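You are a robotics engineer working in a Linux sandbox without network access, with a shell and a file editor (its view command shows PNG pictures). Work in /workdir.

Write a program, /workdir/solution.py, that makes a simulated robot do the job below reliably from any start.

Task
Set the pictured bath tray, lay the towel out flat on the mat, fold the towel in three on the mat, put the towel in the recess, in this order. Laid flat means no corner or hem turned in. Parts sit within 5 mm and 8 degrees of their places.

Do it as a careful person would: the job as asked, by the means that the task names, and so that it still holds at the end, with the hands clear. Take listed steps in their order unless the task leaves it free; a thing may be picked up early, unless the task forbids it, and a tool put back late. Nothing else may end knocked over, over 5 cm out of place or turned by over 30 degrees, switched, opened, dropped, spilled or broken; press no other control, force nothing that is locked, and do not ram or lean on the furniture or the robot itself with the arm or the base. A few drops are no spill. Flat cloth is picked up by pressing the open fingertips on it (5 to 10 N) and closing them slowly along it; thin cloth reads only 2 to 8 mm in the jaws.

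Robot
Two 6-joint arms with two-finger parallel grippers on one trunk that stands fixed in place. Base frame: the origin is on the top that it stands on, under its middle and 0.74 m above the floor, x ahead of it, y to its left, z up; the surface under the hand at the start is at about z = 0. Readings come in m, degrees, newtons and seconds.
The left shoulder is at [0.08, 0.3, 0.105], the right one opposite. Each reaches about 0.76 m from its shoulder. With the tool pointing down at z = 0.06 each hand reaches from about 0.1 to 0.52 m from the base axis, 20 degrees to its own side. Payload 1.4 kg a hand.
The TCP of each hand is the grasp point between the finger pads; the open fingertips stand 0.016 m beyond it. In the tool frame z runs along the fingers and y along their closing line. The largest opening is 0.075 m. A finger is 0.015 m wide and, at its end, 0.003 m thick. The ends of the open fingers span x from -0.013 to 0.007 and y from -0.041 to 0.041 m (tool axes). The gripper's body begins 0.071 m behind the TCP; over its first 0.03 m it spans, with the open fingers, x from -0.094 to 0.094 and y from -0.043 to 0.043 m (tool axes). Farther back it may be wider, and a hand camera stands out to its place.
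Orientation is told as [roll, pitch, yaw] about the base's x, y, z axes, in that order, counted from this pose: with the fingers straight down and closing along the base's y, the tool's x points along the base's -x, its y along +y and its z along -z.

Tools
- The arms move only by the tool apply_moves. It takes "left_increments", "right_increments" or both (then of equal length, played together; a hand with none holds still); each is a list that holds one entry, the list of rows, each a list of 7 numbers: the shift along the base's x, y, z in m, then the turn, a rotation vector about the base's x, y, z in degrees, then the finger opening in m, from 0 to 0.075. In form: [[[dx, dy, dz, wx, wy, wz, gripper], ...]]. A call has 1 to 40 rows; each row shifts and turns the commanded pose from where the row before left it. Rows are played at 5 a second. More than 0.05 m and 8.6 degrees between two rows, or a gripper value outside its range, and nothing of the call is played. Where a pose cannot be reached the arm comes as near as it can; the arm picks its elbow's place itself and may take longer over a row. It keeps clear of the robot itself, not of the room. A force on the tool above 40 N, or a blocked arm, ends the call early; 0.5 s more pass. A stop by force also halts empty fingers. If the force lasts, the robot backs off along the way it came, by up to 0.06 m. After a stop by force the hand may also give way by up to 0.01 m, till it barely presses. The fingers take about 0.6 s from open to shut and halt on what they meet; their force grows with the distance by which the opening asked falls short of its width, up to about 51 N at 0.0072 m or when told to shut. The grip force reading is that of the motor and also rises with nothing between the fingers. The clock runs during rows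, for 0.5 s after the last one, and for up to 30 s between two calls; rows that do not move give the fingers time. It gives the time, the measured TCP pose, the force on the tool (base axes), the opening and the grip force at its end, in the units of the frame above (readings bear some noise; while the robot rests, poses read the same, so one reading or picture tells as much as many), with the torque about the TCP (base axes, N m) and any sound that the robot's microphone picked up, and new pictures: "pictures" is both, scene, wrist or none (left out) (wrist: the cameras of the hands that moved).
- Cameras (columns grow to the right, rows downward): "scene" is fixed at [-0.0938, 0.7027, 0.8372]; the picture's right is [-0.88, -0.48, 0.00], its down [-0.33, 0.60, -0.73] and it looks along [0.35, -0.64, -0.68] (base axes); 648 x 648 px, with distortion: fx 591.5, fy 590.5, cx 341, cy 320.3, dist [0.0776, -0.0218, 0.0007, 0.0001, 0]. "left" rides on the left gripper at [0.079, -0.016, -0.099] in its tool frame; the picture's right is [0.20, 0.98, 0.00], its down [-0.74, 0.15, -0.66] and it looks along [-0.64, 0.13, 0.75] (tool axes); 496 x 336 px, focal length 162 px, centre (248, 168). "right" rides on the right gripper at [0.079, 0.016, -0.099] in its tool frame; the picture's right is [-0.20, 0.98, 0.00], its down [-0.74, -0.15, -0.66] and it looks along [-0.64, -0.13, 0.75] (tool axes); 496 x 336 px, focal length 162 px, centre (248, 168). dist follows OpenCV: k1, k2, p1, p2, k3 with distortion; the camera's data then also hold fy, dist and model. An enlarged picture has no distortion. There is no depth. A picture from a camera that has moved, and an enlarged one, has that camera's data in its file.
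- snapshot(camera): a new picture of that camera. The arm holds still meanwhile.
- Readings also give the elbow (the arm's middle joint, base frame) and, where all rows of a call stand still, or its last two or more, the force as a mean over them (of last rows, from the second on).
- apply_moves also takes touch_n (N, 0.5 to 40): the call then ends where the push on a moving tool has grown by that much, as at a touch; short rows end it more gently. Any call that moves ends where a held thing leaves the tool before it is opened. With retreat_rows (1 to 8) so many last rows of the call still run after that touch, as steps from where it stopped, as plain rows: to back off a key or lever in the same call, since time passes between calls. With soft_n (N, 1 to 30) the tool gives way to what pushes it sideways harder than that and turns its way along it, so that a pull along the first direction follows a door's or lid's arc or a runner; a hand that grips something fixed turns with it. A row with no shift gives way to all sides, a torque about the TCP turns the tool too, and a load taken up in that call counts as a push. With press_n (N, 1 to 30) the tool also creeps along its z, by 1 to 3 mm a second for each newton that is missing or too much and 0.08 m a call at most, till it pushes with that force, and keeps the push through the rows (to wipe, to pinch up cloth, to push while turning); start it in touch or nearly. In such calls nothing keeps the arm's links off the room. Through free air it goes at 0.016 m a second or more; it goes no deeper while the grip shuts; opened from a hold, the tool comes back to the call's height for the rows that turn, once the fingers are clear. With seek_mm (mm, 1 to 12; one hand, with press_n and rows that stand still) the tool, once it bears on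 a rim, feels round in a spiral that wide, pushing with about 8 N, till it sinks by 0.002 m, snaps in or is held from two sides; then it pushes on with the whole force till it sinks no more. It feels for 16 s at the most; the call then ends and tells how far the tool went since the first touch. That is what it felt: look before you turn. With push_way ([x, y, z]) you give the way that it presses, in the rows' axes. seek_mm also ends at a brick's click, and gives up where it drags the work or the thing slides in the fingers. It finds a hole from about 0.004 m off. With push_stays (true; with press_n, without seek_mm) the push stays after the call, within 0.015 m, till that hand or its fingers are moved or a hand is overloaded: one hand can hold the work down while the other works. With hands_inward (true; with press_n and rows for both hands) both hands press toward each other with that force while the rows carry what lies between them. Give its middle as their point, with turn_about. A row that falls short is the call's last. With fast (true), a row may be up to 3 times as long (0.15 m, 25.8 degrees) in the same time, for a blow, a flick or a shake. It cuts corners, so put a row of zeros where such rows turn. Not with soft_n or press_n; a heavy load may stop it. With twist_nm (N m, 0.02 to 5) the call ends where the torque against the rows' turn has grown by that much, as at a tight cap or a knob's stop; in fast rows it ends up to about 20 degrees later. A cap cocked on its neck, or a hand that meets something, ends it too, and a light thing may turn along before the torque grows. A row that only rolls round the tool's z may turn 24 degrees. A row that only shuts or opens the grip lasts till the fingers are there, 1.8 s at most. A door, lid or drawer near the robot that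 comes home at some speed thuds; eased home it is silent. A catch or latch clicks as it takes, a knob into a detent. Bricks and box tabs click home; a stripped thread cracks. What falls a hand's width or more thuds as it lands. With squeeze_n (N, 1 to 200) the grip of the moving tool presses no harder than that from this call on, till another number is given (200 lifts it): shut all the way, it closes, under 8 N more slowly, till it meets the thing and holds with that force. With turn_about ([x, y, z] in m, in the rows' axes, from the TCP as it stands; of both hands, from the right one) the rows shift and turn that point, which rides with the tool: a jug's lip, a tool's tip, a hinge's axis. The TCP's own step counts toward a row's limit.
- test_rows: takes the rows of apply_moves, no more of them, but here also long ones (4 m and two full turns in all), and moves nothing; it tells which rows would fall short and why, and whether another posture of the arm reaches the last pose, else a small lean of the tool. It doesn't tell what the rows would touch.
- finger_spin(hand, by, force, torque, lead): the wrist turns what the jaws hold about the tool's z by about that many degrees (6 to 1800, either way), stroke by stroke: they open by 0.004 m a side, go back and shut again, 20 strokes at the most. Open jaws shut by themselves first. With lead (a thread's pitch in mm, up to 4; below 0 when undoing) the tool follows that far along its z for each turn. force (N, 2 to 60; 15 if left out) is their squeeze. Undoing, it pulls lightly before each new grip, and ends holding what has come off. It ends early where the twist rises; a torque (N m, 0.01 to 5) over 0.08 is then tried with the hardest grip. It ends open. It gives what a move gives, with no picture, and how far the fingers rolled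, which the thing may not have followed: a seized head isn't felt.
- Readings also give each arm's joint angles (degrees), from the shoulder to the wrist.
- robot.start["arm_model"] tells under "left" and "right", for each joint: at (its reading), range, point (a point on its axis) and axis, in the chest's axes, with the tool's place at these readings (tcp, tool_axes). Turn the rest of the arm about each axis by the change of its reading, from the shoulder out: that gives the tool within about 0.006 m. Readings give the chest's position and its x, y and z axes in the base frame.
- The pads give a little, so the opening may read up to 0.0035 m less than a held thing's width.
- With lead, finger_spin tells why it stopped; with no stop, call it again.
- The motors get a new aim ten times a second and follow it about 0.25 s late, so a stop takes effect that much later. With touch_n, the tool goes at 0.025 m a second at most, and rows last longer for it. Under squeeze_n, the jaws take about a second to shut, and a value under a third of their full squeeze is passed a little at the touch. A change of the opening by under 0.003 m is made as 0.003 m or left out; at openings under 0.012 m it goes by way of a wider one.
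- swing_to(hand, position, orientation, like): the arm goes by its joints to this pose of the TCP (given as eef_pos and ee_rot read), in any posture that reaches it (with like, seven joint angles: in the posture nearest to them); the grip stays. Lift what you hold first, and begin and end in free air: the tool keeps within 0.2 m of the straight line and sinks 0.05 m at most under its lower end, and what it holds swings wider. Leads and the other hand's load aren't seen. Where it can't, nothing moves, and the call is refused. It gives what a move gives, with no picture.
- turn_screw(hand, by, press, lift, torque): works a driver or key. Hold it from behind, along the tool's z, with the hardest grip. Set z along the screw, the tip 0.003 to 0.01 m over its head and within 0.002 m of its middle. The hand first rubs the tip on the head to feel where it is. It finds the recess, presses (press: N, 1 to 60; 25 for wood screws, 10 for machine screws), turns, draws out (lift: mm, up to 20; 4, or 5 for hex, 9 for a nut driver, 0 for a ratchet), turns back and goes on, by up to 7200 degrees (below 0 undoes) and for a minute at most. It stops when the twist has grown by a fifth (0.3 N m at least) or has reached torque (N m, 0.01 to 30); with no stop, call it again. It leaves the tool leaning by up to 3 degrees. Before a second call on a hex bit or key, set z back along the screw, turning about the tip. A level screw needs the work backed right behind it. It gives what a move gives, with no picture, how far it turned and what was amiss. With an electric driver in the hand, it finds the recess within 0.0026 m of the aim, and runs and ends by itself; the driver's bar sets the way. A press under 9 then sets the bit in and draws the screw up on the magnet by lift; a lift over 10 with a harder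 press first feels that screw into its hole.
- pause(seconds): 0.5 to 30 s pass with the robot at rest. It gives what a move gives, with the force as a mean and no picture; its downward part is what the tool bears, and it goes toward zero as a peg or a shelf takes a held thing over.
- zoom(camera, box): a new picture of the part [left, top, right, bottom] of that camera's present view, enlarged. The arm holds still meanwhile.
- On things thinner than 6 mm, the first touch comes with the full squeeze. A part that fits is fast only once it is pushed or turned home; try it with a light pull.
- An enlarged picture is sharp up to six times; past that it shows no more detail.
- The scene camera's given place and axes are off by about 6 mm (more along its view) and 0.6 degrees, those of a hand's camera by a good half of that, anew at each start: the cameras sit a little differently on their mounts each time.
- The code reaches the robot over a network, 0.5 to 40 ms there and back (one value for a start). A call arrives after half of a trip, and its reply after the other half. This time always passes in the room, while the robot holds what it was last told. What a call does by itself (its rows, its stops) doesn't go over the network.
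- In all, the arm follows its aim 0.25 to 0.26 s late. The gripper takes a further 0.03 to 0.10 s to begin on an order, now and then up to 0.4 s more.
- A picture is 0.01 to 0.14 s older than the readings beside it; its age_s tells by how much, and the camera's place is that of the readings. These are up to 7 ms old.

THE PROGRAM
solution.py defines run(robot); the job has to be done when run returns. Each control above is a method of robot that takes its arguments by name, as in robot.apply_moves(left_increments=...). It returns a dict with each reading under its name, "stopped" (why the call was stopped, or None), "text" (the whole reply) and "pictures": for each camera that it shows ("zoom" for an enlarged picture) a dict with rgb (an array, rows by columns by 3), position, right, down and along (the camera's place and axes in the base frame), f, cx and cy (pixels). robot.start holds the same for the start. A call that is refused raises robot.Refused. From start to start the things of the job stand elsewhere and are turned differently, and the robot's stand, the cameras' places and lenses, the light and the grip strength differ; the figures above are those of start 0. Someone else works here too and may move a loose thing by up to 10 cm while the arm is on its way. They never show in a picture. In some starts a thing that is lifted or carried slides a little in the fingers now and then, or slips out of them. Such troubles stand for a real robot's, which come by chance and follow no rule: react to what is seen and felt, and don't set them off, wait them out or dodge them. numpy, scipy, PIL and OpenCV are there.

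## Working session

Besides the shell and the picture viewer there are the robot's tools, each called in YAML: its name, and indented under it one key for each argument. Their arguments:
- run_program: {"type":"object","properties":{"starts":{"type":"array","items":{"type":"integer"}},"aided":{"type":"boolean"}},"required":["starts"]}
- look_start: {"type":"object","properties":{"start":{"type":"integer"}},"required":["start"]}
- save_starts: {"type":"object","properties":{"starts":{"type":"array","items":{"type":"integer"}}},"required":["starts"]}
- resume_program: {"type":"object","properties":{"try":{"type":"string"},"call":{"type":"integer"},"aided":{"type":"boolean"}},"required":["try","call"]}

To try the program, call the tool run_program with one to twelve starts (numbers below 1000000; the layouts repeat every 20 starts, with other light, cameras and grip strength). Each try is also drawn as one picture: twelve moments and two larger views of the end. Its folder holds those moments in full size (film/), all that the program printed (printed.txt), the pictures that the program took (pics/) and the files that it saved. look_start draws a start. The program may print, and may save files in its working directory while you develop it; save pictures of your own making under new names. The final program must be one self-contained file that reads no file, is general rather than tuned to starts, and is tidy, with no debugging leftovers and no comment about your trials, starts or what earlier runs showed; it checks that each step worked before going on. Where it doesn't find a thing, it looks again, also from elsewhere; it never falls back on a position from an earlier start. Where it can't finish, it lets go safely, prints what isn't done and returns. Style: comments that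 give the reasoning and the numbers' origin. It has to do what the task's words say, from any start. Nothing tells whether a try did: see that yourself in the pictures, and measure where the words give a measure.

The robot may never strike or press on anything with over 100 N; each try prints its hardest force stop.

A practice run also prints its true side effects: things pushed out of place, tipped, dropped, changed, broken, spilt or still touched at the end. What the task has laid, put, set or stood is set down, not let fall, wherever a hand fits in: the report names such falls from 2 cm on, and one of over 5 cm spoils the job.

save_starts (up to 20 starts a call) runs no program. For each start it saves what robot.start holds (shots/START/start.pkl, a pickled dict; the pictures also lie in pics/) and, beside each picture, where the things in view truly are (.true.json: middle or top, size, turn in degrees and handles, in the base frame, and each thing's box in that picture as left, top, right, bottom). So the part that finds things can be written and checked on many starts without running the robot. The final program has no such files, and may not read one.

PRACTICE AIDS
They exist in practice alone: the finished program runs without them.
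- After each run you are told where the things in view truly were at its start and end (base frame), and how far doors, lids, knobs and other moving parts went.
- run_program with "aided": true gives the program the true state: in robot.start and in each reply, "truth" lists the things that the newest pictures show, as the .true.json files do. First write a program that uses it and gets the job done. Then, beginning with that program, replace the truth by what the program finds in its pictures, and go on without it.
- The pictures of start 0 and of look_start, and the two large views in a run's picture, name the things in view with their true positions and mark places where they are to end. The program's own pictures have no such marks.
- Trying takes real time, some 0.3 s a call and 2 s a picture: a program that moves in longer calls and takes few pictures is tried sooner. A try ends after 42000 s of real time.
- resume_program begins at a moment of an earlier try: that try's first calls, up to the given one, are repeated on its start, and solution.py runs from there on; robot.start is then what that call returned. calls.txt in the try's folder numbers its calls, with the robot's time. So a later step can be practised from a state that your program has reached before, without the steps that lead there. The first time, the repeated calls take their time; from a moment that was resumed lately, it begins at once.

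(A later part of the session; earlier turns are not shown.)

run_program:
  starts: [65,66,67,68,69,70,71,72,73,74,75,81]
  aided: true

```text
start 65: the program ran to its end; ended at 836 s after 525 calls; force stops 0; side effects: none; picture: runs/025_start65/film.png
truly, at the start (base frame, m): bath oil bottle middle [0.273, -0.487, 0.044], turned 130.0 degrees; lotion bottle middle [0.5, -0.556, 0.044], turned 78.0 degrees; mouthwash bottle middle [0.329, -0.446, 0.044], turned 24.0 degrees; cotton bud tub middle [0.297, -0.554, 0.038], turned 79.0 degrees; tub lid middle [0.166, -0.52, 0.009], turned 162.0 degrees; soap dish middle [0.422, -0.479, 0.009], turned 112.0 degrees; soap bar middle [0.24, -0.41, 0.011], turned 92.0 degrees; towel middle [0.473, 0.364, 0.024], its own corners [[0.559, 0.435, 0.003], [0.565, 0.324, 0.003], [0.464, 0.245, 0.01], [0.448, 0.457, 0.003]], 26% lying open; mat top [0.36, 0.085, 0.0], turned -90.0 degrees; recess top [0.355, -0.186, 0.006], turned -90.0 degrees; soap carton middle [0.22, -0.684, 0.01], turned -87.0 degrees; comb carton middle [0.284, -0.66, 0.009], turned -84.0 degrees; shampoo miniature middle [0.339, -0.614, 0.039], turned -44.0 degrees; face wipes pack middle [0.23, -0.8, 0.009], turned -90.0 degrees; toothbrush carton middle [0.402, -0.702, 0.01], turned -75.0 degrees; toothbrush carton middle [0.358, -0.785, 0.01], turned -80.0 degrees
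truly, at the end (base frame, m): bath oil bottle middle [0.367, -0.306, 0.052], turned -180.0 degrees; lotion bottle middle [0.428, -0.306, 0.052], turned 118.0 degrees; mouthwash bottle middle [0.49, -0.306, 0.052], turned 35.0 degrees; cotton bud tub middle [0.296, -0.306, 0.05], turned -92.0 degrees; tub lid middle [0.296, -0.306, 0.087], turned -143.0 degrees; soap dish middle [0.219, -0.306, 0.026], turned -90.0 degrees; soap bar middle [0.218, -0.304, 0.039], turned -88.0 degrees; towel middle [0.358, -0.188, 0.018], its own corners [[0.494, -0.221, 0.029], [0.492, -0.153, 0.022], [0.24, -0.157, 0.024], [0.217, -0.205, 0.028]], 36% lying open; mat top [0.36, 0.085, 0.0], turned -90.0 degrees; recess top [0.355, -0.186, 0.006], turned -90.0 degrees; bath tray middle [0.355, -0.235, 0.012], turned -90.0 degrees; shampoo miniature middle [0.339, -0.614, 0.039], turned -44.0 degrees; bath tray leaflet middle [0.635, -0.2, 0.133], turned -90.0 degrees; comb carton middle [0.284, -0.66, 0.009], turned -84.0 degrees; face wipes pack middle [0.485, -0.632, 0.009], turned 0.0 degrees
truly, parts that move: light switch rocker turns from -7 (shut) to 7 (open) degrees: 7 at the start, 7 to 7 on the way, 7 at the end
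The tray is set and the folded towel lies in its recess.
836

start 66: the program ran to its end; ended at 875 s after 556 calls; force stops 0; side effects: none; picture: runs/025_start66/film.png
truly, at the start (base frame, m): bath oil bottle middle [0.28, -0.549, 0.044], turned -137.0 degrees; lotion bottle middle [0.644, -0.483, 0.044], turned -55.0 degrees; mouthwash bottle middle [0.104, -0.517, 0.044], turned 13.0 degrees; cotton bud tub middle [0.496, -0.438, 0.038], turned -152.0 degrees; tub lid middle [0.362, -0.542, 0.009], turned 125.0 degrees; soap dish middle [0.284, -0.425, 0.009], turned -72.0 degrees; soap bar middle [0.133, -0.581, 0.011], turned -14.0 degrees; towel middle [0.433, 0.442, 0.02], its own corners [[0.53, 0.502, 0.003], [0.497, 0.379, 0.003], [0.433, 0.298, 0.026], [0.422, 0.555, 0.003]], 31% lying open; mat top [0.36, 0.085, 0.0], turned -90.0 degrees; recess top [0.355, -0.186, 0.006], turned -90.0 degrees; shampoo miniature middle [0.339, -0.614, 0.039], turned -44.0 degrees; comb carton middle [0.284, -0.66, 0.009], turned -84.0 degrees; soap carton middle [0.22, -0.684, 0.01], turned -87.0 degrees; toothbrush carton middle [0.402, -0.702, 0.01], turned -75.0 degrees; bath tray middle [0.355, -0.235, 0.012], turned -90.0 degrees; face wipes pack middle [0.485, -0.632, 0.009], turned 0.0 degrees
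truly, at the end (base frame, m): bath oil bottle middle [0.367, -0.307, 0.052], turned -38.0 degrees; lotion bottle middle [0.428, -0.307, 0.052], turned -64.0 degrees; mouthwash bottle middle [0.49, -0.307, 0.052], turned 95.0 degrees; cotton bud tub middle [0.296, -0.307, 0.05], turned -142.0 degrees; tub lid middle [0.297, -0.307, 0.087], turned 100.0 degrees; soap dish middle [0.219, -0.307, 0.026], turned 90.0 degrees; soap bar middle [0.221, -0.306, 0.039], turned 90.0 degrees; towel middle [0.361, -0.189, 0.016], its own corners [[0.505, -0.231, 0.028], [0.512, -0.155, 0.014], [0.219, -0.145, 0.022], [0.216, -0.223, 0.038]], 34% lying open; mat top [0.36, 0.085, 0.0], turned -90.0 degrees; recess top [0.355, -0.186, 0.006], turned -90.0 degrees; bath tray middle [0.355, -0.235, 0.012], turned -90.0 degrees; shampoo miniature middle [0.339, -0.614, 0.039], turned -44.0 degrees; bath tray leaflet middle [0.635, -0.2, 0.133], turned -90.0 degrees; comb carton middle [0.284, -0.66, 0.009], turned -84.0 degrees
truly, parts that move: light switch rocker turns from -7 (shut) to 7 (open) degrees: 7 at the start, 7 to 7 on the way, 7 at the end
The tray is set and the folded towel lies in its recess.
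875

start 67: the program ran to its end; ended at 625 s after 437 calls; force stops 0; side effects: none; picture: runs/025_start67/film.png
truly, at the start (base frame, m): bath oil bottle middle [0.614, -0.495, 0.044], turned -116.0 degrees; lotion bottle middle [0.507, -0.466, 0.044], turned -119.0 degrees; mouthwash bottle middle [0.435, -0.552, 0.044], turned -141.0 degrees; cotton bud tub middle [0.443, -0.446, 0.038], turned 39.0 degrees; tub lid middle [0.193, -0.412, 0.009], turned 137.0 degrees; soap dish middle [0.333, -0.47, 0.009], turned -20.0 degrees; soap bar middle [0.054, -0.497, 0.011], turned 79.0 degrees; towel middle [0.396, 0.475, 0.018], its own corners [[0.495, 0.538, 0.003], [0.487, 0.408, 0.003], [0.322, 0.353, 0.003], [0.339, 0.603, 0.003]], 39% lying open; mat top [0.36, 0.085, 0.0], turned -90.0 degrees; recess top [0.355, -0.186, 0.006], turned -90.0 degrees; shampoo miniature middle [0.339, -0.614, 0.039], turned -44.0 degrees; comb carton middle [0.284, -0.66, 0.009], turned -84.0 degrees; soap carton middle [0.22, -0.684, 0.01], turned -87.0 degrees; bath tray middle [0.355, -0.235, 0.012], turned -90.0 degrees; toothbrush carton middle [0.402, -0.702, 0.01], turned -75.0 degrees; face wipes pack middle [0.485, -0.632, 0.009], turned 0.0 degrees
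truly, at the end (base frame, m): bath oil bottle middle [0.368, -0.306, 0.052], turned -92.0 degrees; lotion bottle middle [0.429, -0.307, 0.052], turned -95.0 degrees; mouthwash bottle middle [0.492, -0.306, 0.052], turned -65.0 degrees; cotton bud tub middle [0.298, -0.307, 0.05], turned 63.0 degrees; tub lid middle [0.297, -0.307, 0.087], turned 151.0 degrees; soap dish middle [0.22, -0.306, 0.026], turned -89.0 degrees; soap bar middle [0.219, -0.305, 0.039], turned 90.0 degrees; towel middle [0.355, -0.188, 0.016], its own corners [[0.502, -0.233, 0.038], [0.502, -0.16, 0.015], [0.211, -0.154, 0.016], [0.216, -0.234, 0.026]], 35% lying open; mat top [0.36, 0.085, 0.0], turned -90.0 degrees; recess top [0.355, -0.186, 0.006], turned -90.0 degrees; bath tray middle [0.355, -0.235, 0.012], turned -90.0 degrees; shampoo miniature middle [0.339, -0.614, 0.039], turned -44.0 degrees; bath tray leaflet middle [0.635, -0.2, 0.133], turned -90.0 degrees; comb carton middle [0.284, -0.66, 0.009], turned -84.0 degrees; face wipes pack middle [0.485, -0.632, 0.009], turned 0.0 degrees
truly, parts that move: light switch rocker turns from -7 (shut) to 7 (open) degrees: 7 at the start, 7 to 7 on the way, 7 at the end
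The tray is set and the folded towel lies in its recess.
625

start 68: the program ran to its end; ended at 654 s after 436 calls; force stops 0; side effects: none; picture: runs/025_start68/film.png
truly, at the start (base frame, m): bath oil bottle middle [0.193, -0.521, 0.044], turned -51.0 degrees; lotion bottle middle [0.48, -0.536, 0.044], turned 116.0 degrees; mouthwash bottle middle [0.284, -0.456, 0.044], turned -152.0 degrees; cotton bud tub middle [0.57, -0.47, 0.038], turned -131.0 degrees; tub lid middle [0.38, -0.482, 0.009], turned -2.0 degrees; soap dish middle [0.425, -0.414, 0.009], turned 179.0 degrees; soap bar middle [0.224, -0.44, 0.011], turned -103.0 degrees; towel middle [0.403, 0.432, 0.018], its own corners [[0.505, 0.491, 0.003], [0.483, 0.357, 0.003], [0.325, 0.304, 0.003], [0.373, 0.562, 0.004]], 36% lying open; mat top [0.36, 0.085, 0.0], turned -90.0 degrees; recess top [0.355, -0.186, 0.006], turned -90.0 degrees; shampoo miniature middle [0.339, -0.614, 0.039], turned -44.0 degrees; comb carton middle [0.284, -0.66, 0.009], turned -84.0 degrees; soap carton middle [0.22, -0.684, 0.01], turned -87.0 degrees; bath tray middle [0.355, -0.235, 0.012], turned -90.0 degrees; toothbrush carton middle [0.402, -0.702, 0.01], turned -75.0 degrees; face wipes pack middle [0.485, -0.632, 0.009], turned 0.0 degrees
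truly, at the end (base frame, m): bath oil bottle middle [0.367, -0.306, 0.052], turned 9.0 degrees; lotion bottle middle [0.43, -0.307, 0.052], turned 150.0 degrees; mouthwash bottle middle [0.49, -0.307, 0.052], turned -122.0 degrees; cotton bud tub middle [0.297, -0.306, 0.05], turned -180.0 degrees; tub lid middle [0.296, -0.307, 0.087], turned 58.0 degrees; soap dish middle [0.22, -0.308, 0.026], turned -90.0 degrees; soap bar middle [0.219, -0.31, 0.039], turned 91.0 degrees; towel middle [0.358, -0.189, 0.016], its own corners [[0.502, -0.148, 0.017], [0.212, -0.147, 0.016], [0.219, -0.226, 0.033], [0.51, -0.212, 0.031]], 35% lying open; mat top [0.36, 0.085, 0.0], turned -90.0 degrees; recess top [0.355, -0.186, 0.006], turned -90.0 degrees; bath tray middle [0.355, -0.235, 0.012], turned -90.0 degrees; shampoo miniature middle [0.339, -0.614, 0.039], turned -44.0 degrees; bath tray leaflet middle [0.635, -0.2, 0.133], turned -90.0 degrees; comb carton middle [0.284, -0.66, 0.009], turned -84.0 degrees; face wipes pack middle [0.485, -0.632, 0.009], turned 0.0 degrees
truly, parts that move: light switch rocker turns from -7 (shut) to 7 (open) degrees: 7 at the start, 7 to 7 on the way, 7 at the end
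The tray is set and the folded towel lies in its recess.
654

start 69: the program ran to its end; ended at 849 s after 519 calls; force stops 0; side effects: none; picture: runs/025_start69/film.png
truly, at the start (base frame, m): bath oil bottle middle [0.433, -0.308, 0.044], turned -37.0 degrees; lotion bottle middle [0.212, -0.326, 0.044], turned 40.0 degrees; mouthwash bottle middle [0.556, -0.356, 0.044], turned -9.0 degrees; cotton bud tub middle [0.47, -0.418, 0.038], turned 97.0 degrees; tub lid middle [0.27, -0.412, 0.009], turned 128.0 degrees; soap dish middle [0.33, -0.327, 0.009], turned -5.0 degrees; soap bar middle [0.152, -0.485, 0.011], turned -11.0 degrees; towel middle [0.473, 0.549, 0.022], its own corners [[0.579, 0.553, 0.003], [0.5, 0.461, 0.003], [0.394, 0.44, 0.015], [0.516, 0.637, 0.003]], 26% lying open; mat top [0.36, 0.185, 0.0], turned -90.0 degrees; recess top [0.355, -0.086, 0.006], turned -90.0 degrees; shampoo miniature middle [0.339, -0.514, 0.039], turned -44.0 degrees; comb carton middle [0.284, -0.56, 0.009], turned -84.0 degrees; soap carton middle [0.22, -0.584, 0.01], turned -87.0 degrees; toothbrush carton middle [0.402, -0.602, 0.01], turned -75.0 degrees; face wipes pack middle [0.485, -0.532, 0.009], turned 0.0 degrees; toothbrush carton middle [0.358, -0.685, 0.01], turned -80.0 degrees
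truly, at the end (base frame, m): bath oil bottle middle [0.366, -0.207, 0.052], turned -38.0 degrees; lotion bottle middle [0.428, -0.207, 0.052], turned -174.0 degrees; mouthwash bottle middle [0.49, -0.208, 0.052], turned -34.0 degrees; cotton bud tub middle [0.297, -0.207, 0.05], turned 112.0 degrees; tub lid middle [0.297, -0.207, 0.087], turned 147.0 degrees; soap dish middle [0.219, -0.206, 0.026], turned 91.0 degrees; soap bar middle [0.218, -0.206, 0.039], turned -89.0 degrees; towel middle [0.366, -0.079, 0.016], its own corners [[0.501, -0.135, 0.025], [0.512, -0.062, 0.016], [0.218, -0.042, 0.02], [0.213, -0.115, 0.021]], 34% lying open; mat top [0.36, 0.185, 0.0], turned -90.0 degrees; recess top [0.355, -0.086, 0.006], turned -90.0 degrees; bath tray middle [0.355, -0.135, 0.012], turned -90.0 degrees; shampoo miniature middle [0.339, -0.514, 0.039], turned -44.0 degrees; comb carton middle [0.284, -0.56, 0.009], turned -84.0 degrees; soap carton middle [0.22, -0.584, 0.01], turned -87.0 degrees; face wipes pack middle [0.485, -0.532, 0.009], turned 0.0 degrees; toothbrush carton middle [0.402, -0.602, 0.01], turned -75.0 degrees
truly, parts that move: light switch rocker turns from -7 (shut) to 7 (open) degrees: 7 at the start, 7 to 7 on the way, 7 at the end
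The tray is set and the folded towel lies in its recess.
849

start 70: the program ran to its end; ended at 656 s after 423 calls; force stops 0; side effects: none; picture: runs/025_start70/film.png
truly, at the start (base frame, m): bath oil bottle middle [0.466, -0.536, 0.044], turned -151.0 degrees; lotion bottle middle [0.286, -0.406, 0.044], turned 89.0 degrees; mouthwash bottle middle [0.415, -0.42, 0.044], turned -81.0 degrees; cotton bud tub middle [0.389, -0.515, 0.038], turned -40.0 degrees; tub lid middle [0.303, -0.473, 0.009], turned -128.0 degrees; soap dish middle [0.551, -0.483, 0.009], turned 53.0 degrees; soap bar middle [0.213, -0.479, 0.011], turned -152.0 degrees; towel middle [0.353, 0.34, 0.023], its own corners [[0.427, 0.411, 0.003], [0.426, 0.273, 0.003], [0.291, 0.228, 0.003], [0.326, 0.461, 0.015]], 24% lying open; mat top [0.36, 0.085, 0.0], turned -90.0 degrees; recess top [0.355, -0.186, 0.006], turned -90.0 degrees; shampoo miniature middle [0.339, -0.614, 0.039], turned -44.0 degrees; soap carton middle [0.22, -0.684, 0.01], turned -87.0 degrees; comb carton middle [0.284, -0.66, 0.009], turned -84.0 degrees; toothbrush carton middle [0.402, -0.702, 0.01], turned -75.0 degrees; face wipes pack middle [0.23, -0.8, 0.009], turned -90.0 degrees; bath tray middle [0.355, -0.235, 0.012], turned -90.0 degrees
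truly, at the end (base frame, m): bath oil bottle middle [0.367, -0.304, 0.052], turned -32.0 degrees; lotion bottle middle [0.429, -0.304, 0.052], turned 111.0 degrees; mouthwash bottle middle [0.491, -0.303, 0.052], turned -59.0 degrees; cotton bud tub middle [0.298, -0.305, 0.05], turned -13.0 degrees; tub lid middle [0.298, -0.305, 0.087], turned -93.0 degrees; soap dish middle [0.22, -0.306, 0.026], turned 90.0 degrees; soap bar middle [0.219, -0.306, 0.039], turned 89.0 degrees; towel middle [0.362, -0.184, 0.015], its own corners [[0.507, -0.14, 0.015], [0.222, -0.142, 0.018], [0.214, -0.193, 0.034], [0.5, -0.202, 0.028]], 38% lying open; mat top [0.36, 0.085, 0.0], turned -90.0 degrees; recess top [0.355, -0.184, 0.006], turned -90.0 degrees; bath tray middle [0.355, -0.233, 0.012], turned -90.0 degrees; bath tray leaflet middle [0.635, -0.2, 0.133], turned -90.0 degrees; shampoo miniature middle [0.339, -0.614, 0.039], turned -44.0 degrees; comb carton middle [0.284, -0.66, 0.009], turned -84.0 degrees
truly, parts that move: light switch rocker turns from -7 (shut) to 7 (open) degrees: 7 at the start, 7 to 7 on the way, 7 at the end
The tray is set and the folded towel lies in its recess.
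656

start 71: the program ran to its end; ended at 571 s after 386 calls; force stops 0; side effects: none; picture: runs/025_start71/film.png
truly, at the start (base frame, m): bath oil bottle middle [0.463, -0.45, 0.044], turned -81.0 degrees; lotion bottle middle [0.648, -0.463, 0.044], turned 20.0 degrees; mouthwash bottle middle [0.342, -0.411, 0.044], turned 135.0 degrees; cotton bud tub middle [0.442, -0.514, 0.038], turned -151.0 degrees; tub lid middle [0.107, -0.478, 0.009], turned -172.0 degrees; soap dish middle [0.215, -0.416, 0.009], turned -163.0 degrees; soap bar middle [0.316, -0.488, 0.011], turned 150.0 degrees; towel middle [0.394, 0.435, 0.017], its own corners [[0.519, 0.463, 0.003], [0.472, 0.355, 0.003], [0.308, 0.306, 0.003], [0.377, 0.567, 0.003]], 39% lying open; mat top [0.36, 0.085, 0.0], turned -90.0 degrees; recess top [0.355, -0.186, 0.006], turned -90.0 degrees; shampoo miniature middle [0.339, -0.614, 0.039], turned -44.0 degrees; comb carton middle [0.284, -0.66, 0.009], turned -84.0 degrees; soap carton middle [0.22, -0.684, 0.01], turned -87.0 degrees; bath tray middle [0.355, -0.235, 0.012], turned -90.0 degrees; toothbrush carton middle [0.402, -0.702, 0.01], turned -75.0 degrees; face wipes pack middle [0.485, -0.632, 0.009], turned 0.0 degrees
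truly, at the end (base frame, m): bath oil bottle middle [0.366, -0.308, 0.052], turned -116.0 degrees; lotion bottle middle [0.428, -0.307, 0.052], turned 19.0 degrees; mouthwash bottle middle [0.491, -0.307, 0.052], turned 160.0 degrees; cotton bud tub middle [0.298, -0.306, 0.05], turned -126.0 degrees; tub lid middle [0.298, -0.306, 0.087], turned -76.0 degrees; soap dish middle [0.219, -0.306, 0.026], turned -90.0 degrees; soap bar middle [0.217, -0.306, 0.039], turned 91.0 degrees; towel middle [0.358, -0.191, 0.016], its own corners [[0.5, -0.151, 0.015], [0.21, -0.156, 0.016], [0.228, -0.236, 0.029], [0.508, -0.227, 0.034]], 35% lying open; mat top [0.36, 0.085, 0.0], turned -90.0 degrees; recess top [0.355, -0.186, 0.006], turned -90.0 degrees; bath tray middle [0.355, -0.235, 0.012], turned -90.0 degrees; shampoo miniature middle [0.339, -0.614, 0.039], turned -44.0 degrees; bath tray leaflet middle [0.635, -0.2, 0.133], turned -90.0 degrees; comb carton middle [0.284, -0.66, 0.009], turned -84.0 degrees
truly, parts that move: light switch rocker turns from -7 (shut) to 7 (open) degrees: 7 at the start, 7 to 7 on the way, 7 at the end
The tray is set and the folded towel lies in its recess.
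571

start 72: the program ran to its end; ended at 575 s after 400 calls; force stops 0; side effects: none; picture: runs/025_start72/film.png
truly, at the start (base frame, m): bath oil bottle middle [0.147, -0.561, 0.044], turned -70.0 degrees; lotion bottle middle [0.502, -0.445, 0.044], turned -69.0 degrees; mouthwash bottle middle [0.39, -0.511, 0.044], turned 31.0 degrees; cotton bud tub middle [0.473, -0.543, 0.038], turned 107.0 degrees; tub lid middle [0.222, -0.531, 0.009], turned -105.0 degrees; soap dish middle [0.352, -0.412, 0.009], turned 10.0 degrees; soap bar middle [0.256, -0.407, 0.011], turned -37.0 degrees; towel middle [0.434, 0.366, 0.018], its own corners [[0.551, 0.411, 0.003], [0.511, 0.286, 0.003], [0.364, 0.233, 0.003], [0.4, 0.504, 0.003]], 37% lying open; mat top [0.36, 0.085, 0.0], turned -90.0 degrees; recess top [0.355, -0.186, 0.006], turned -90.0 degrees; soap carton middle [0.22, -0.684, 0.01], turned -87.0 degrees; comb carton middle [0.284, -0.66, 0.009], turned -84.0 degrees; shampoo miniature middle [0.339, -0.614, 0.039], turned -44.0 degrees; face wipes pack middle [0.23, -0.8, 0.009], turned -90.0 degrees; toothbrush carton middle [0.402, -0.702, 0.01], turned -75.0 degrees; toothbrush carton middle [0.358, -0.785, 0.01], turned -80.0 degrees
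truly, at the end (base frame, m): bath oil bottle middle [0.366, -0.306, 0.052], turned 0.0 degrees; lotion bottle middle [0.428, -0.306, 0.052], turned -48.0 degrees; mouthwash bottle middle [0.49, -0.307, 0.052], turned 57.0 degrees; cotton bud tub middle [0.296, -0.307, 0.05], turned -169.0 degrees; tub lid middle [0.296, -0.307, 0.087], turned -55.0 degrees; soap dish middle [0.22, -0.307, 0.026], turned -90.0 degrees; soap bar middle [0.221, -0.307, 0.039], turned -90.0 degrees; towel middle [0.352, -0.191, 0.015], its own corners [[0.494, -0.236, 0.031], [0.503, -0.151, 0.014], [0.212, -0.152, 0.017], [0.203, -0.227, 0.022]], 35% lying open; mat top [0.36, 0.085, 0.0], turned -90.0 degrees; recess top [0.355, -0.186, 0.006], turned -90.0 degrees; bath tray middle [0.355, -0.235, 0.012], turned -90.0 degrees; shampoo miniature middle [0.339, -0.614, 0.039], turned -44.0 degrees; bath tray leaflet middle [0.635, -0.2, 0.133], turned -90.0 degrees; comb carton middle [0.284, -0.66, 0.009], turned -84.0 degrees
truly, parts that move: light switch rocker turns from -7 (shut) to 7 (open) degrees: 7 at the start, 7 to 7 on the way, 7 at the end
The tray is set and the folded towel lies in its recess.
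575

start 73: the program ran to its end; ended at 680 s after 452 calls; force stops 0; side effects: none; picture: runs/025_start73/film.png
truly, at the start (base frame, m): bath oil bottle middle [0.151, -0.457, 0.044], turned -1.0 degrees; lotion bottle middle [0.215, -0.405, 0.044], turned -113.0 degrees; mouthwash bottle middle [0.476, -0.475, 0.044], turned 136.0 degrees; cotton bud tub middle [0.368, -0.55, 0.038], turned -122.0 degrees; tub lid middle [0.334, -0.425, 0.009], turned -38.0 degrees; soap dish middle [0.237, -0.511, 0.009], turned -62.0 degrees; soap bar middle [0.046, -0.482, 0.011], turned 42.0 degrees; towel middle [0.402, 0.356, 0.022], its own corners [[0.504, 0.371, 0.003], [0.442, 0.258, 0.003], [0.282, 0.285, 0.003], [0.452, 0.429, 0.009]], 26% lying open; recess top [0.305, -0.186, 0.006], turned -90.0 degrees; shampoo miniature middle [0.289, -0.614, 0.039], turned -44.0 degrees; comb carton middle [0.234, -0.66, 0.009], turned -84.0 degrees; soap carton middle [0.17, -0.684, 0.01], turned -87.0 degrees; toothbrush carton middle [0.352, -0.702, 0.01], turned -75.0 degrees; face wipes pack middle [0.18, -0.8, 0.009], turned -90.0 degrees; face wipes pack middle [0.435, -0.632, 0.009], turned 0.0 degrees; toothbrush carton middle [0.308, -0.785, 0.01], turned -80.0 degrees
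truly, at the end (base frame, m): bath oil bottle middle [0.316, -0.306, 0.052], turned 27.0 degrees; lotion bottle middle [0.38, -0.307, 0.052], turned -55.0 degrees; mouthwash bottle middle [0.44, -0.306, 0.052], turned 163.0 degrees; cotton bud tub middle [0.246, -0.306, 0.05], turned 48.0 degrees; tub lid middle [0.245, -0.306, 0.087], turned -35.0 degrees; soap dish middle [0.17, -0.308, 0.026], turned 90.0 degrees; soap bar middle [0.171, -0.308, 0.039], turned -89.0 degrees; towel middle [0.306, -0.187, 0.016], its own corners [[0.447, -0.146, 0.016], [0.154, -0.151, 0.018], [0.167, -0.229, 0.025], [0.455, -0.22, 0.034]], 33% lying open; mat top [0.31, 0.085, 0.0], turned -90.0 degrees; recess top [0.305, -0.186, 0.006], turned -90.0 degrees; bath tray middle [0.305, -0.235, 0.012], turned -90.0 degrees; bath tray leaflet middle [0.585, -0.2, 0.133], turned -90.0 degrees; shampoo miniature middle [0.289, -0.614, 0.039], turned -44.0 degrees; face wipes pack middle [0.435, -0.632, 0.009], turned 0.0 degrees; comb carton middle [0.234, -0.66, 0.009], turned -84.0 degrees
truly, parts that move: light switch rocker turns from -7 (shut) to 7 (open) degrees: 7 at the start, 7 to 7 on the way, 7 at the end
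The tray is set and the folded towel lies in its recess.
680

start 74: the program ran to its end; ended at 599 s after 391 calls; force stops 0; side effects: none; picture: runs/025_start74/film.png
truly, at the start (base frame, m): bath oil bottle middle [0.512, -0.503, 0.044], turned -166.0 degrees; lotion bottle middle [0.401, -0.398, 0.044], turned -80.0 degrees; mouthwash bottle middle [0.409, -0.494, 0.044], turned 39.0 degrees; cotton bud tub middle [0.198, -0.408, 0.038], turned 22.0 degrees; tub lid middle [0.127, -0.545, 0.009], turned -9.0 degrees; soap dish middle [0.316, -0.454, 0.009], turned 40.0 degrees; soap bar middle [0.114, -0.476, 0.011], turned 5.0 degrees; towel middle [0.337, 0.457, 0.02], its own corners [[0.435, 0.489, 0.003], [0.387, 0.362, 0.003], [0.23, 0.355, 0.003], [0.383, 0.547, 0.021]], 29% lying open; mat top [0.36, 0.085, 0.0], turned -90.0 degrees; recess top [0.355, -0.186, 0.006], turned -90.0 degrees; shampoo miniature middle [0.339, -0.614, 0.039], turned -44.0 degrees; comb carton middle [0.284, -0.66, 0.009], turned -84.0 degrees; soap carton middle [0.22, -0.684, 0.01], turned -87.0 degrees; bath tray middle [0.355, -0.235, 0.012], turned -90.0 degrees; toothbrush carton middle [0.402, -0.702, 0.01], turned -75.0 degrees; face wipes pack middle [0.485, -0.632, 0.009], turned 0.0 degrees
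truly, at the end (base frame, m): bath oil bottle middle [0.366, -0.306, 0.052], turned -145.0 degrees; lotion bottle middle [0.428, -0.306, 0.052], turned -47.0 degrees; mouthwash bottle middle [0.49, -0.306, 0.052], turned 63.0 degrees; cotton bud tub middle [0.297, -0.306, 0.05], turned 76.0 degrees; tub lid middle [0.298, -0.306, 0.087], turned 63.0 degrees; soap dish middle [0.219, -0.307, 0.026], turned -90.0 degrees; soap bar middle [0.218, -0.306, 0.039], turned -90.0 degrees; towel middle [0.36, -0.188, 0.015], its own corners [[0.505, -0.15, 0.016], [0.214, -0.145, 0.016], [0.211, -0.207, 0.034], [0.501, -0.218, 0.03]], 35% lying open; mat top [0.36, 0.085, 0.0], turned -90.0 degrees; recess top [0.355, -0.186, 0.006], turned -90.0 degrees; bath tray middle [0.355, -0.235, 0.012], turned -90.0 degrees; bath tray leaflet middle [0.635, -0.2, 0.133], turned -90.0 degrees; shampoo miniature middle [0.339, -0.614, 0.039], turned -44.0 degrees; comb carton middle [0.284, -0.66, 0.009], turned -84.0 degrees
truly, parts that move: light switch rocker turns from -7 (shut) to 7 (open) degrees: 7 at the start, 7 to 7 on the way, 7 at the end
The tray is set and the folded towel lies in its recess.
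599

start 75: the program ran to its end; ended at 974 s after 571 calls; force stops 0; side effects: none; picture: runs/025_start75/film.png
truly, at the start (base frame, m): bath oil bottle middle [0.483, -0.306, 0.044], turned -38.0 degrees; lotion bottle middle [0.383, -0.316, 0.044], turned -175.0 degrees; mouthwash bottle middle [0.639, -0.388, 0.044], turned -69.0 degrees; cotton bud tub middle [0.548, -0.432, 0.038], turned 21.0 degrees; tub lid middle [0.24, -0.436, 0.009], turned -160.0 degrees; soap dish middle [0.247, -0.335, 0.009], turned -137.0 degrees; soap bar middle [0.123, -0.488, 0.011], turned -1.0 degrees; towel middle [0.371, 0.553, 0.02], its own corners [[0.459, 0.61, 0.003], [0.433, 0.485, 0.003], [0.349, 0.411, 0.021], [0.378, 0.67, 0.003]], 29% lying open; mat top [0.36, 0.185, 0.0], turned -90.0 degrees; recess top [0.355, -0.086, 0.006], turned -90.0 degrees; shampoo miniature middle [0.339, -0.514, 0.039], turned -44.0 degrees; comb carton middle [0.284, -0.56, 0.009], turned -84.0 degrees; soap carton middle [0.22, -0.584, 0.01], turned -87.0 degrees; toothbrush carton middle [0.402, -0.602, 0.01], turned -75.0 degrees; face wipes pack middle [0.485, -0.532, 0.009], turned 0.0 degrees; toothbrush carton middle [0.358, -0.685, 0.01], turned -80.0 degrees
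truly, at the end (base frame, m): bath oil bottle middle [0.366, -0.208, 0.052], turned -37.0 degrees; lotion bottle middle [0.429, -0.206, 0.052], turned -167.0 degrees; mouthwash bottle middle [0.49, -0.207, 0.052], turned -33.0 degrees; cotton bud tub middle [0.297, -0.208, 0.05], turned 33.0 degrees; tub lid middle [0.297, -0.208, 0.087], turned -94.0 degrees; soap dish middle [0.22, -0.208, 0.026], turned 90.0 degrees; soap bar middle [0.221, -0.208, 0.039], turned -88.0 degrees; towel middle [0.357, -0.085, 0.015], its own corners [[0.219, -0.133, 0.026], [0.51, -0.103, 0.028], [0.498, -0.043, 0.016], [0.203, -0.053, 0.017]], 36% lying open; mat top [0.36, 0.185, 0.0], turned -90.0 degrees; recess top [0.355, -0.086, 0.006], turned -90.0 degrees; bath tray middle [0.355, -0.135, 0.012], turned -90.0 degrees; shampoo miniature middle [0.339, -0.514, 0.039], turned -44.0 degrees; comb carton middle [0.284, -0.56, 0.009], turned -84.0 degrees; soap carton middle [0.22, -0.584, 0.01], turned -87.0 degrees; face wipes pack middle [0.485, -0.532, 0.009], turned 0.0 degrees; toothbrush carton middle [0.402, -0.602, 0.01], turned -75.0 degrees
truly, parts that move: light switch rocker turns from -7 (shut) to 7 (open) degrees: 7 at the start, 7 to 7 on the way, 7 at the end
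The tray is set and the folded towel lies in its recess.
974

start 81: the program ran to its end; ended at 715 s after 471 calls; force stops 0; side effects: none; picture: runs/025_start81/film.png
truly, at the start (base frame, m): bath oil bottle middle [0.354, -0.358, 0.044], turned 57.0 degrees; lotion bottle middle [0.591, -0.419, 0.044], turned -64.0 degrees; mouthwash bottle middle [0.384, -0.487, 0.044], turned 164.0 degrees; cotton bud tub middle [0.447, -0.372, 0.038], turned 171.0 degrees; tub lid middle [0.179, -0.414, 0.009], turned -162.0 degrees; soap dish middle [0.271, -0.385, 0.009], turned 175.0 degrees; soap bar middle [0.32, -0.477, 0.011], turned -73.0 degrees; towel middle [0.35, 0.502, 0.019], its own corners [[0.442, 0.561, 0.003], [0.433, 0.423, 0.003], [0.281, 0.374, 0.003], [0.317, 0.636, 0.003]], 36% lying open; recess top [0.305, -0.136, 0.006], turned -90.0 degrees; shampoo miniature middle [0.289, -0.564, 0.039], turned -44.0 degrees; comb carton middle [0.234, -0.61, 0.009], turned -84.0 degrees; soap carton middle [0.17, -0.634, 0.01], turned -87.0 degrees; toothbrush carton middle [0.352, -0.652, 0.01], turned -75.0 degrees; face wipes pack middle [0.435, -0.582, 0.009], turned 0.0 degrees; face wipes pack middle [0.18, -0.75, 0.009], turned -90.0 degrees; toothbrush carton middle [0.308, -0.735, 0.01], turned -80.0 degrees
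truly, at the end (base frame, m): bath oil bottle middle [0.316, -0.258, 0.052], turned 69.0 degrees; lotion bottle middle [0.378, -0.256, 0.052], turned -62.0 degrees; mouthwash bottle middle [0.441, -0.256, 0.052], turned -138.0 degrees; cotton bud tub middle [0.247, -0.257, 0.05], turned 157.0 degrees; tub lid middle [0.247, -0.258, 0.087], turned -139.0 degrees; soap dish middle [0.169, -0.258, 0.026], turned -90.0 degrees; soap bar middle [0.171, -0.257, 0.039], turned -90.0 degrees; towel middle [0.3, -0.135, 0.015], its own corners [[0.441, -0.175, 0.027], [0.448, -0.098, 0.023], [0.157, -0.091, 0.019], [0.157, -0.157, 0.022]], 35% lying open; mat top [0.31, 0.135, 0.0], turned -90.0 degrees; recess top [0.305, -0.136, 0.006], turned -90.0 degrees; bath tray middle [0.305, -0.185, 0.012], turned -90.0 degrees; shampoo miniature middle [0.289, -0.564, 0.039], turned -44.0 degrees; bath tray leaflet middle [0.585, -0.15, 0.133], turned -90.0 degrees; face wipes pack middle [0.435, -0.582, 0.009], turned 0.0 degrees; comb carton middle [0.234, -0.61, 0.009], turned -84.0 degrees; toothbrush carton middle [0.352, -0.652, 0.01], turned -75.0 degrees
truly, parts that move: light switch rocker turns from -7 (shut) to 7 (open) degrees: 7 at the start, 7 to 7 on the way, 7 at the end
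The tray is set and the folded towel lies in its recess.
715
```

```bash
cd /workdir; for s in 65 66 67 68 69 70 71 72 73 74 75 81; do echo "== $s: $(grep -E 'TRAY DONE|FLAT|FOLDED|TOWEL DONE' runs/025_start$s/notes.txt | sed -E 's/\[[0-9]+ ([0-9]+s)\] ([A-Z ]+).*/\2\1/' | tr '\n' ' ')"; grep -E "TROUBLE|FAILED|GONE|CUT|UNBEND" runs/025_start$s/notes.txt | cut -c1-150; done; sed -n 1,30p dev/t57.py | cut -c1-200; ls runs/025_start65 runs/025_start65/film
```

```text
== 65: TRAY DONE 278s FLAT703s FOLDED774s TOWEL DONE T815s 
[261 397s] CUT [('left', "row 18: the arm would meet the robot's body; short by 0.011 m")]
== 66: TRAY DONE 294s FLAT732s FOLDED812s TOWEL DONE T854s 
[400 621s] TROUBLE the fingers have no hold on the towel
== 67: TRAY DONE 293s FLAT440s FOLDED525s TOWEL DONE T603s 
[132 179s] TROUBLE the fingers missed the lid
[392 543s] TROUBLE the fingers have no hold on the towel
== 68: TRAY DONE 315s FLAT513s FOLDED590s TOWEL DONE T633s 
[167 212s] TROUBLE a move was stopped in row 1 (right hand): the held thing left the tool; the commanded pose is now the measured one
[312 452s] TROUBLE the fingers have no hold on the towel
== 69: TRAY DONE 324s FLAT645s FOLDED785s TOWEL DONE T823s 
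[340 568s] CUT [('left', "row 17: the arm would meet the robot's body; short by 0.021 m")]
[341 569s] CUT [('left', "row 1: the arm would meet the robot's body; short by 0.008 m")]
[396 668s] TROUBLE a move was stopped in row 4 (left hand): the held thing left the tool; the commanded pose is now the measured one
[443 733s] TROUBLE a move was stopped in row 4 (right hand): the held thing left the tool; the commanded pose is now the measured one
== 70: TRAY DONE 351s FLAT521s FOLDED590s TOWEL DONE T635s 
[85 144s] TROUBLE a move was stopped in row 5 (right hand): the held thing left the tool; the commanded pose is now the measured one
[300 466s] TROUBLE the fingers have no hold on the towel
== 71: TRAY DONE 309s FLAT422s FOLDED509s TOWEL DONE T549s 
[165 222s] TROUBLE a move was stopped in row 4 (right hand): the held thing left the tool; the commanded pose is now the measured one
== 72: TRAY DONE 262s FLAT426s FOLDED507s TOWEL DONE T554s 
== 73: TRAY DONE 358s FLAT489s FOLDED615s TOWEL DONE T657s 
[349 507s] TROUBLE the fingers have no hold on the towel
== 74: TRAY DONE 279s FLAT454s FOLDED533s TOWEL DONE T578s 
== 75: TRAY DONE 383s FLAT831s FOLDED910s TOWEL DONE T948s 
[171 273s] TROUBLE the fingers missed the dish
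[282 484s] TROUBLE the fingers have no hold on the towel
[368 646s] CUT [('right', 'row 6: the arm would meet the other arm; short by 0.007 m')]
[369 647s] CUT [('right', 'row 1: the arm would meet the other arm; short by 0.02 m')]
[370 648s] CUT [('right', 'row 1: the arm would meet the other arm; short by 0.024 m')]
[370 648s] TROUBLE a move was cut short
[374 652s] CUT [('left', 'row 1: the arm would meet the other arm; short by 0.011 m')]
[375 653s] CUT [('left', 'row 1: the arm would meet the other arm; short by 0.008 m')]
[376 654s] CUT [('left', 'row 1: the arm would meet the other arm; short by 0.011 m')]
== 81: TRAY DONE 307s FLAT576s FOLDED653s TOWEL DONE T695s 
[223 280s] GONE lotion
[284 402s] TROUBLE the fingers have no hold on the towel
[320 470s] CUT [('left', "row 18: the arm would meet the robot's body; short by 0.01 m")]
[451 676s] CUT [('left', 'row 21: the arm would meet the other arm; short by 0.014 m')]
import sys,re
for s in sys.argv[2:]:
    out=[]
    for l in open(f'/workdir/runs/{sys.argv[1]}_start{s}/notes.txt'):
        m=re.match(r'\[(\d+) (\d+)s\] (.*)',l)
        if not m: continue
        k,t,x=m.groups()
        if x.startswith('TOWEL ') and 'size' in x:
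            g=re.match(r'TOWEL (\w+) (\d) (\w+) ([\d.]+) size \[([^\]]*)\] fill ([\d.]+) blunt ([\d.]+) short ([\d.]+) at \[([^\]]*)\] (-?\d+)(?: \| open ([\d.]+))?',x)
            sz=[round(float(v)*1000) for v in g[5].split()];at=[round(float(v)*1000) for v in g[9].split()]
            out.append(f'<{k}: {float(g[4]):.2f}/{g[11]} {sz[0]}x{sz[1]} b{float(g[7])*1000:.0f} @{at[0]},{at[1]},{g[10]}>')
        elif x.startswith('span'): p=x.split();out.append(f'LAY{p[3]}(s{p[1][2:]}{p[2][0]} h{p[6][2:]} r{p[4][2:]})')
        elif x.startswith('tow '): out.append('TOW'+x.split()[1])
        elif x.startswith('fold '): out.append('FOLD'+x.split()[1])
        elif x.startswith('  widths'): out.append('w'+re.sub(r'0\.|\s+(?=\])|(?<=\[)\s+','',x[9:x.index(']')+1]))
        elif x.startswith('  carry'): out.append('carry')
        elif x.startswith(('TROUBLE','FAILED')): out.append('!'+x[8:50].replace('the ','')+'!')
        elif x.startswith(('TRAY DONE','FLAT','FOLDED')): out.append(x[:9].strip()+f'@{t}')
        elif x.startswith('tray loose'): out.append('loose'+x.split()[3][0])
    print(f'## {s}:',' '.join(out))
runs/025_start65:
calls.txt
film
film.png
log.pkl
notes.txt
pics
printed.txt
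solution.py

runs/025_start65/film:
00_0s.png
01_24s.png
02_75s.png
03_100s.png
04_133s.png
05_203s.png
06_259s.png
07_364s.png
08_460s.png
09_571s.png
10_780s.png
11_836s.png
```

```bash
cd /workdir; python3 dev/t57.py 025 65 66 69 75 81; cat dev/t73.py | head -30 | cut -c1-220; grep -n -A12 "GONE" runs/025_start81/notes.txt | cut -c1-170; grep -B3 -A1 "CHECK lotion" runs/025_start81/notes.txt | cut -c1-170
```

```text
## 65: TRAY DONE@278 <219: 0.24/0.26 149x208 b20 @488,346,4> <241: 0.49/0.48 190x297 b6 @448,65,36> LAY-1(s257F h145 r172) <277: 0.28/0.31 131x332 b58 @243,99,3> LAY-1(s289F h145 r172) <308: 0.45/0.46 190x379 b38 @277,84,2> LAY1(s214F h16 r148) <339: 0.85/0.85 305x264 b5 @361,93,-3> TOW-1 <362: 0.85/0.85 306x260 b6 @342,112,-3> TOW1 <386: 0.86/0.86 301x268 b4 @362,115,-1> LAY1(s229F h16 r148) <417: 0.88/0.87 293x292 b3 @361,83,-2> TOW-1 <437: 0.98/0.98 296x302 b4 @346,88,-2> FLAT@703 FOLD1 w[179 194] <461: 0.62/0.64 193x296 b3 @301,90,-1> FOLD-1 w[105 117] w[097 104] w[097 099] <492: 0.35/0.37 108x302 b6 @339,86,1> FOLDED@774 carry <516: 0.35/0.36 298x114 b10 @352,-194,-1>
## 66: TRAY DONE@294 <239: 0.29/0.31 139x251 b20 @435,429,-10> <261: 0.40/0.41 158x374 b133 @460,102,25> LAY1(s232F h16 r172) <292: 0.74/0.75 291x288 b3 @388,85,-3> LAY1(s21F h16 r172) <323: 0.77/0.77 300x286 b5 @374,78,-7> LAY1(s22F h16 r172) <354: 0.76/0.76 296x287 b4 @387,74,-4> <372: 0.71/0.72 276x292 b22 @355,346,-43> <392: 0.82/0.83 311x287 b8 @411,107,-28> !fingers have no hold on towel! <410: 0.80/0.82 304x291 b9 @407,103,-25> LAY1(s202F h145 r148) <446: 0.99/1.0 298x298 b4 @384,77,-1> TOW-1 <467: 1.01/1.0 299x298 b2 @357,73,-1> FLAT@732 FOLD1 w[198 205] <495: 0.68/0.66 202x304 b3 @320,71,0> FOLD-1 w[106 106] w[096 097] <522: 0.34/0.34 101x300 b4 @363,72,-2> FOLDED@812 carry <547: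 0.33/0.34 296x102 b10 @365,-187,-1>
## 69: TRAY DONE@324 <226: 0.25/0.26 148x229 b9 @488,517,-23> <254: 0.36/0.39 149x309 b20 @463,133,-11> LAY1(s319F h115 r172) <291: 0.46/0.48 203x377 b4085 @421,189,0> LAY-1(s223F h145 r172) <322: 0.50/0.51 197x400 b29 @257,91,43> LAY-1(s231F h145 r172) <353: 0.51/0.53 206x412 b17 @257,107,39> LAY-1(s23F h145 r172) <384: 0.98/0.99 296x296 b5 @326,163,-3> FLAT@645 FOLD1 !a move was stopped in row 4 (left hand): t! <406: 0.98/1.0 294x297 b3 @331,163,-3> FOLD1 w[199 189] <434: 0.67/0.68 207x299 b2 @293,160,-7> FOLD-1 !a move was stopped in row 4 (right hand): ! <453: 0.64/0.67 201x297 b3 @291,158,-6> FOLD-1 w[103 084] w[102 084] <484: 0.34/0.36 104x305 b6 @331,151,-9> FOLDED@785 carry <510: 0.33/0.34 298x106 b7 @355,-89,-7>
## 75: !fingers missed dish! TRAY DONE@383 <251: 0.28/0.29 140x258 b24 @386,528,-12> <270: 0.43/0.44 188x352 b108 @442,203,36> !fingers have no hold on towel! <292: 0.43/0.44 184x350 b102 @443,205,40> LAY1(s177F h13 r172) <327: 0.68/0.69 291x247 b112 @399,195,2> LAY-1(s124F h145 r148) <355: 0.67/0.67 293x219 b4 @330,216,2> !a move was cut short! <383: 0.70/0.71 316x221 b4 @318,207,2> <403: 0.70/0.71 300x217 b4 @335,480,41> <422: 0.73/0.73 225x301 b6 @420,168,-5> LAY-1(s201T h145 r172) <454: 0.95/0.96 286x303 b3 @290,184,2> TOW1 <478: 1.00/1.0 303x299 b6 @369,188,-1> FLAT@831 FOLD1 w[191 2] <505: 0.64/0.67 192x306 b4 @334,184,-1> FOLD-1 w[11  114] w[098 099] <539: 0.35/0.37 107x307 b3 @373,185,2> FOLDED@910 carry <562: 0.33/0.36 305x104 b10 @352,-98,0>
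## 81: TRAY DONE@307 <248: 0.35/0.36 191x248 b38 @331,520,12> <274: 0.71/0.74 297x280 b7 @393,161,-35> !fingers have no hold on towel! <300: 0.72/0.74 296x285 b4 @391,159,-31> LAY-1(s202F h145 r148) <332: 0.90/0.9 280x301 b6 @273,124,-1> TOW1 <362: 0.98/0.99 298x298 b3 @320,122,5> TOW-1 <383: 0.98/0.98 293x300 b4 @298,118,0> FLAT@576 FOLD1 w[194 188] <410: 0.64/0.66 194x302 b4 @263,117,0> FOLD-1 w[087 109] w[086 097] <438: 0.34/0.36 104x302 b4 @296,120,3> FOLDED@653 carry <462: 0.32/0.35 296x102 b5 @292,-133,-1>
from lib import *
import re
# per start: the flat, first fold, folded and final zooms
ims=[]
for s in sys.argv[2:]:
    log,_=load(f'{sys.argv[1]}_start{s}');N=[re.match(r'\[(\d+) \d+s\] (.*)',l) for l in open(f'../runs/{sys.argv[1]}_start{s}/notes.txt')];N=[(int(m[1]),m[2]) for m in N if m]
    i=max(i for i,(k,x) in enumerate(N) if x=='FLAT');K=[N[i][0]]+[k for k,x in N[i:] if x.startswith('TOWEL ') and 'size' in x]
    for j in [K[0],K[1],K[2],K[-1]]:
        p=list(unpack(log[j][2])['pictures'].values())[0];im=p['rgb'][...,::-1];im=cv2.resize(im,None,fx=300/im.shape[0],fy=300/im.shape[0],interpolation=cv2.INTER_AREA);ims.append(label(im,f'{s}:{j}'))
tile(ims,4)
84:[223 280s] GONE lotion
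85-[230 288s] closely lotion 1.02 err(-0,-0,1) tilt 1/0
86-[231 288s] closely lotion 0.6 err(266,-145,-42) tilt 107/0
87-[232 288s] closely lotion 0.33 err(-7,-361,-40) tilt 93/0
88-[232 288s] stock 3 lotion 0.92 err(-0,-0,1) tilt 1/0
89-[238 307s] TRAY DONE ['mouthwash', 'bath oil', 'tub', 'lid', 'dish', 'soap', 'lotion']
90-[248 326s] TOWEL True 1 True 0.35 size [0.191 0.248] fill 0.641 blunt 0.0379 short 0.179 at [0.331 0.52 ] 12 | open 0.36 top 0.064 (423,568,3) (416,430,3) (265,379,3) 
91-[248 326s] pinch {'left': (array([0.284, 0.401]), -75, 0, 0.5, 0.034)}
92-[256 344s] pressed l: tip[290. 403.   5.] F[-1.2, -1.9, 8.6] w0.0338
93-[257 347s] shut l: tip[300. 407.   5.] F[-2.9, -0.4, 8.2] w0.0037
94-[258 348s] unloaded l: tip[291. 403.  27.] F[-0.8, -0.7, -0.8] w0.0037
95-[262 357s] down l: tip[431.   0.   9.] F[2.3, -3.0, 5.5] w0.0037
96-[263 360s] released l: tip[433.   1.  10.] F[-2.0, 2.4, 3.5] w0.0391
[87 120s] held True 0.78 at [ 371.1 -257.5   18.1] moved [-1.7  0.1  0.2] err(-0,0,1) tilt 1/1
[87 120s] probe [-2.5  1.1 10.1] 10.0 0.009000000000000001 drift [0. 0. 0.] [-0.3, 0.1, 1.0]
[88 122s] down 0.5 [-1.1, -0.8, 4.7]
[92 125s] CHECK lotion 0 True 1.24 [-0.5  0.8  0.8] err(1,0,1) tilt 1/0 [0.378, -0.256, 0.052]
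[92 125s] pick plan bath oil 0.0 tilt 21 0.06 tray face 0 to 0
```

```bash
cd /workdir/dev; python3 t73.py 025 65 66 69 70 75 81; ls -la ../v/s.png
```

```text
-rw-r--r-- 1 agent agent 4600780 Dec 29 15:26 ../v/s.png
```

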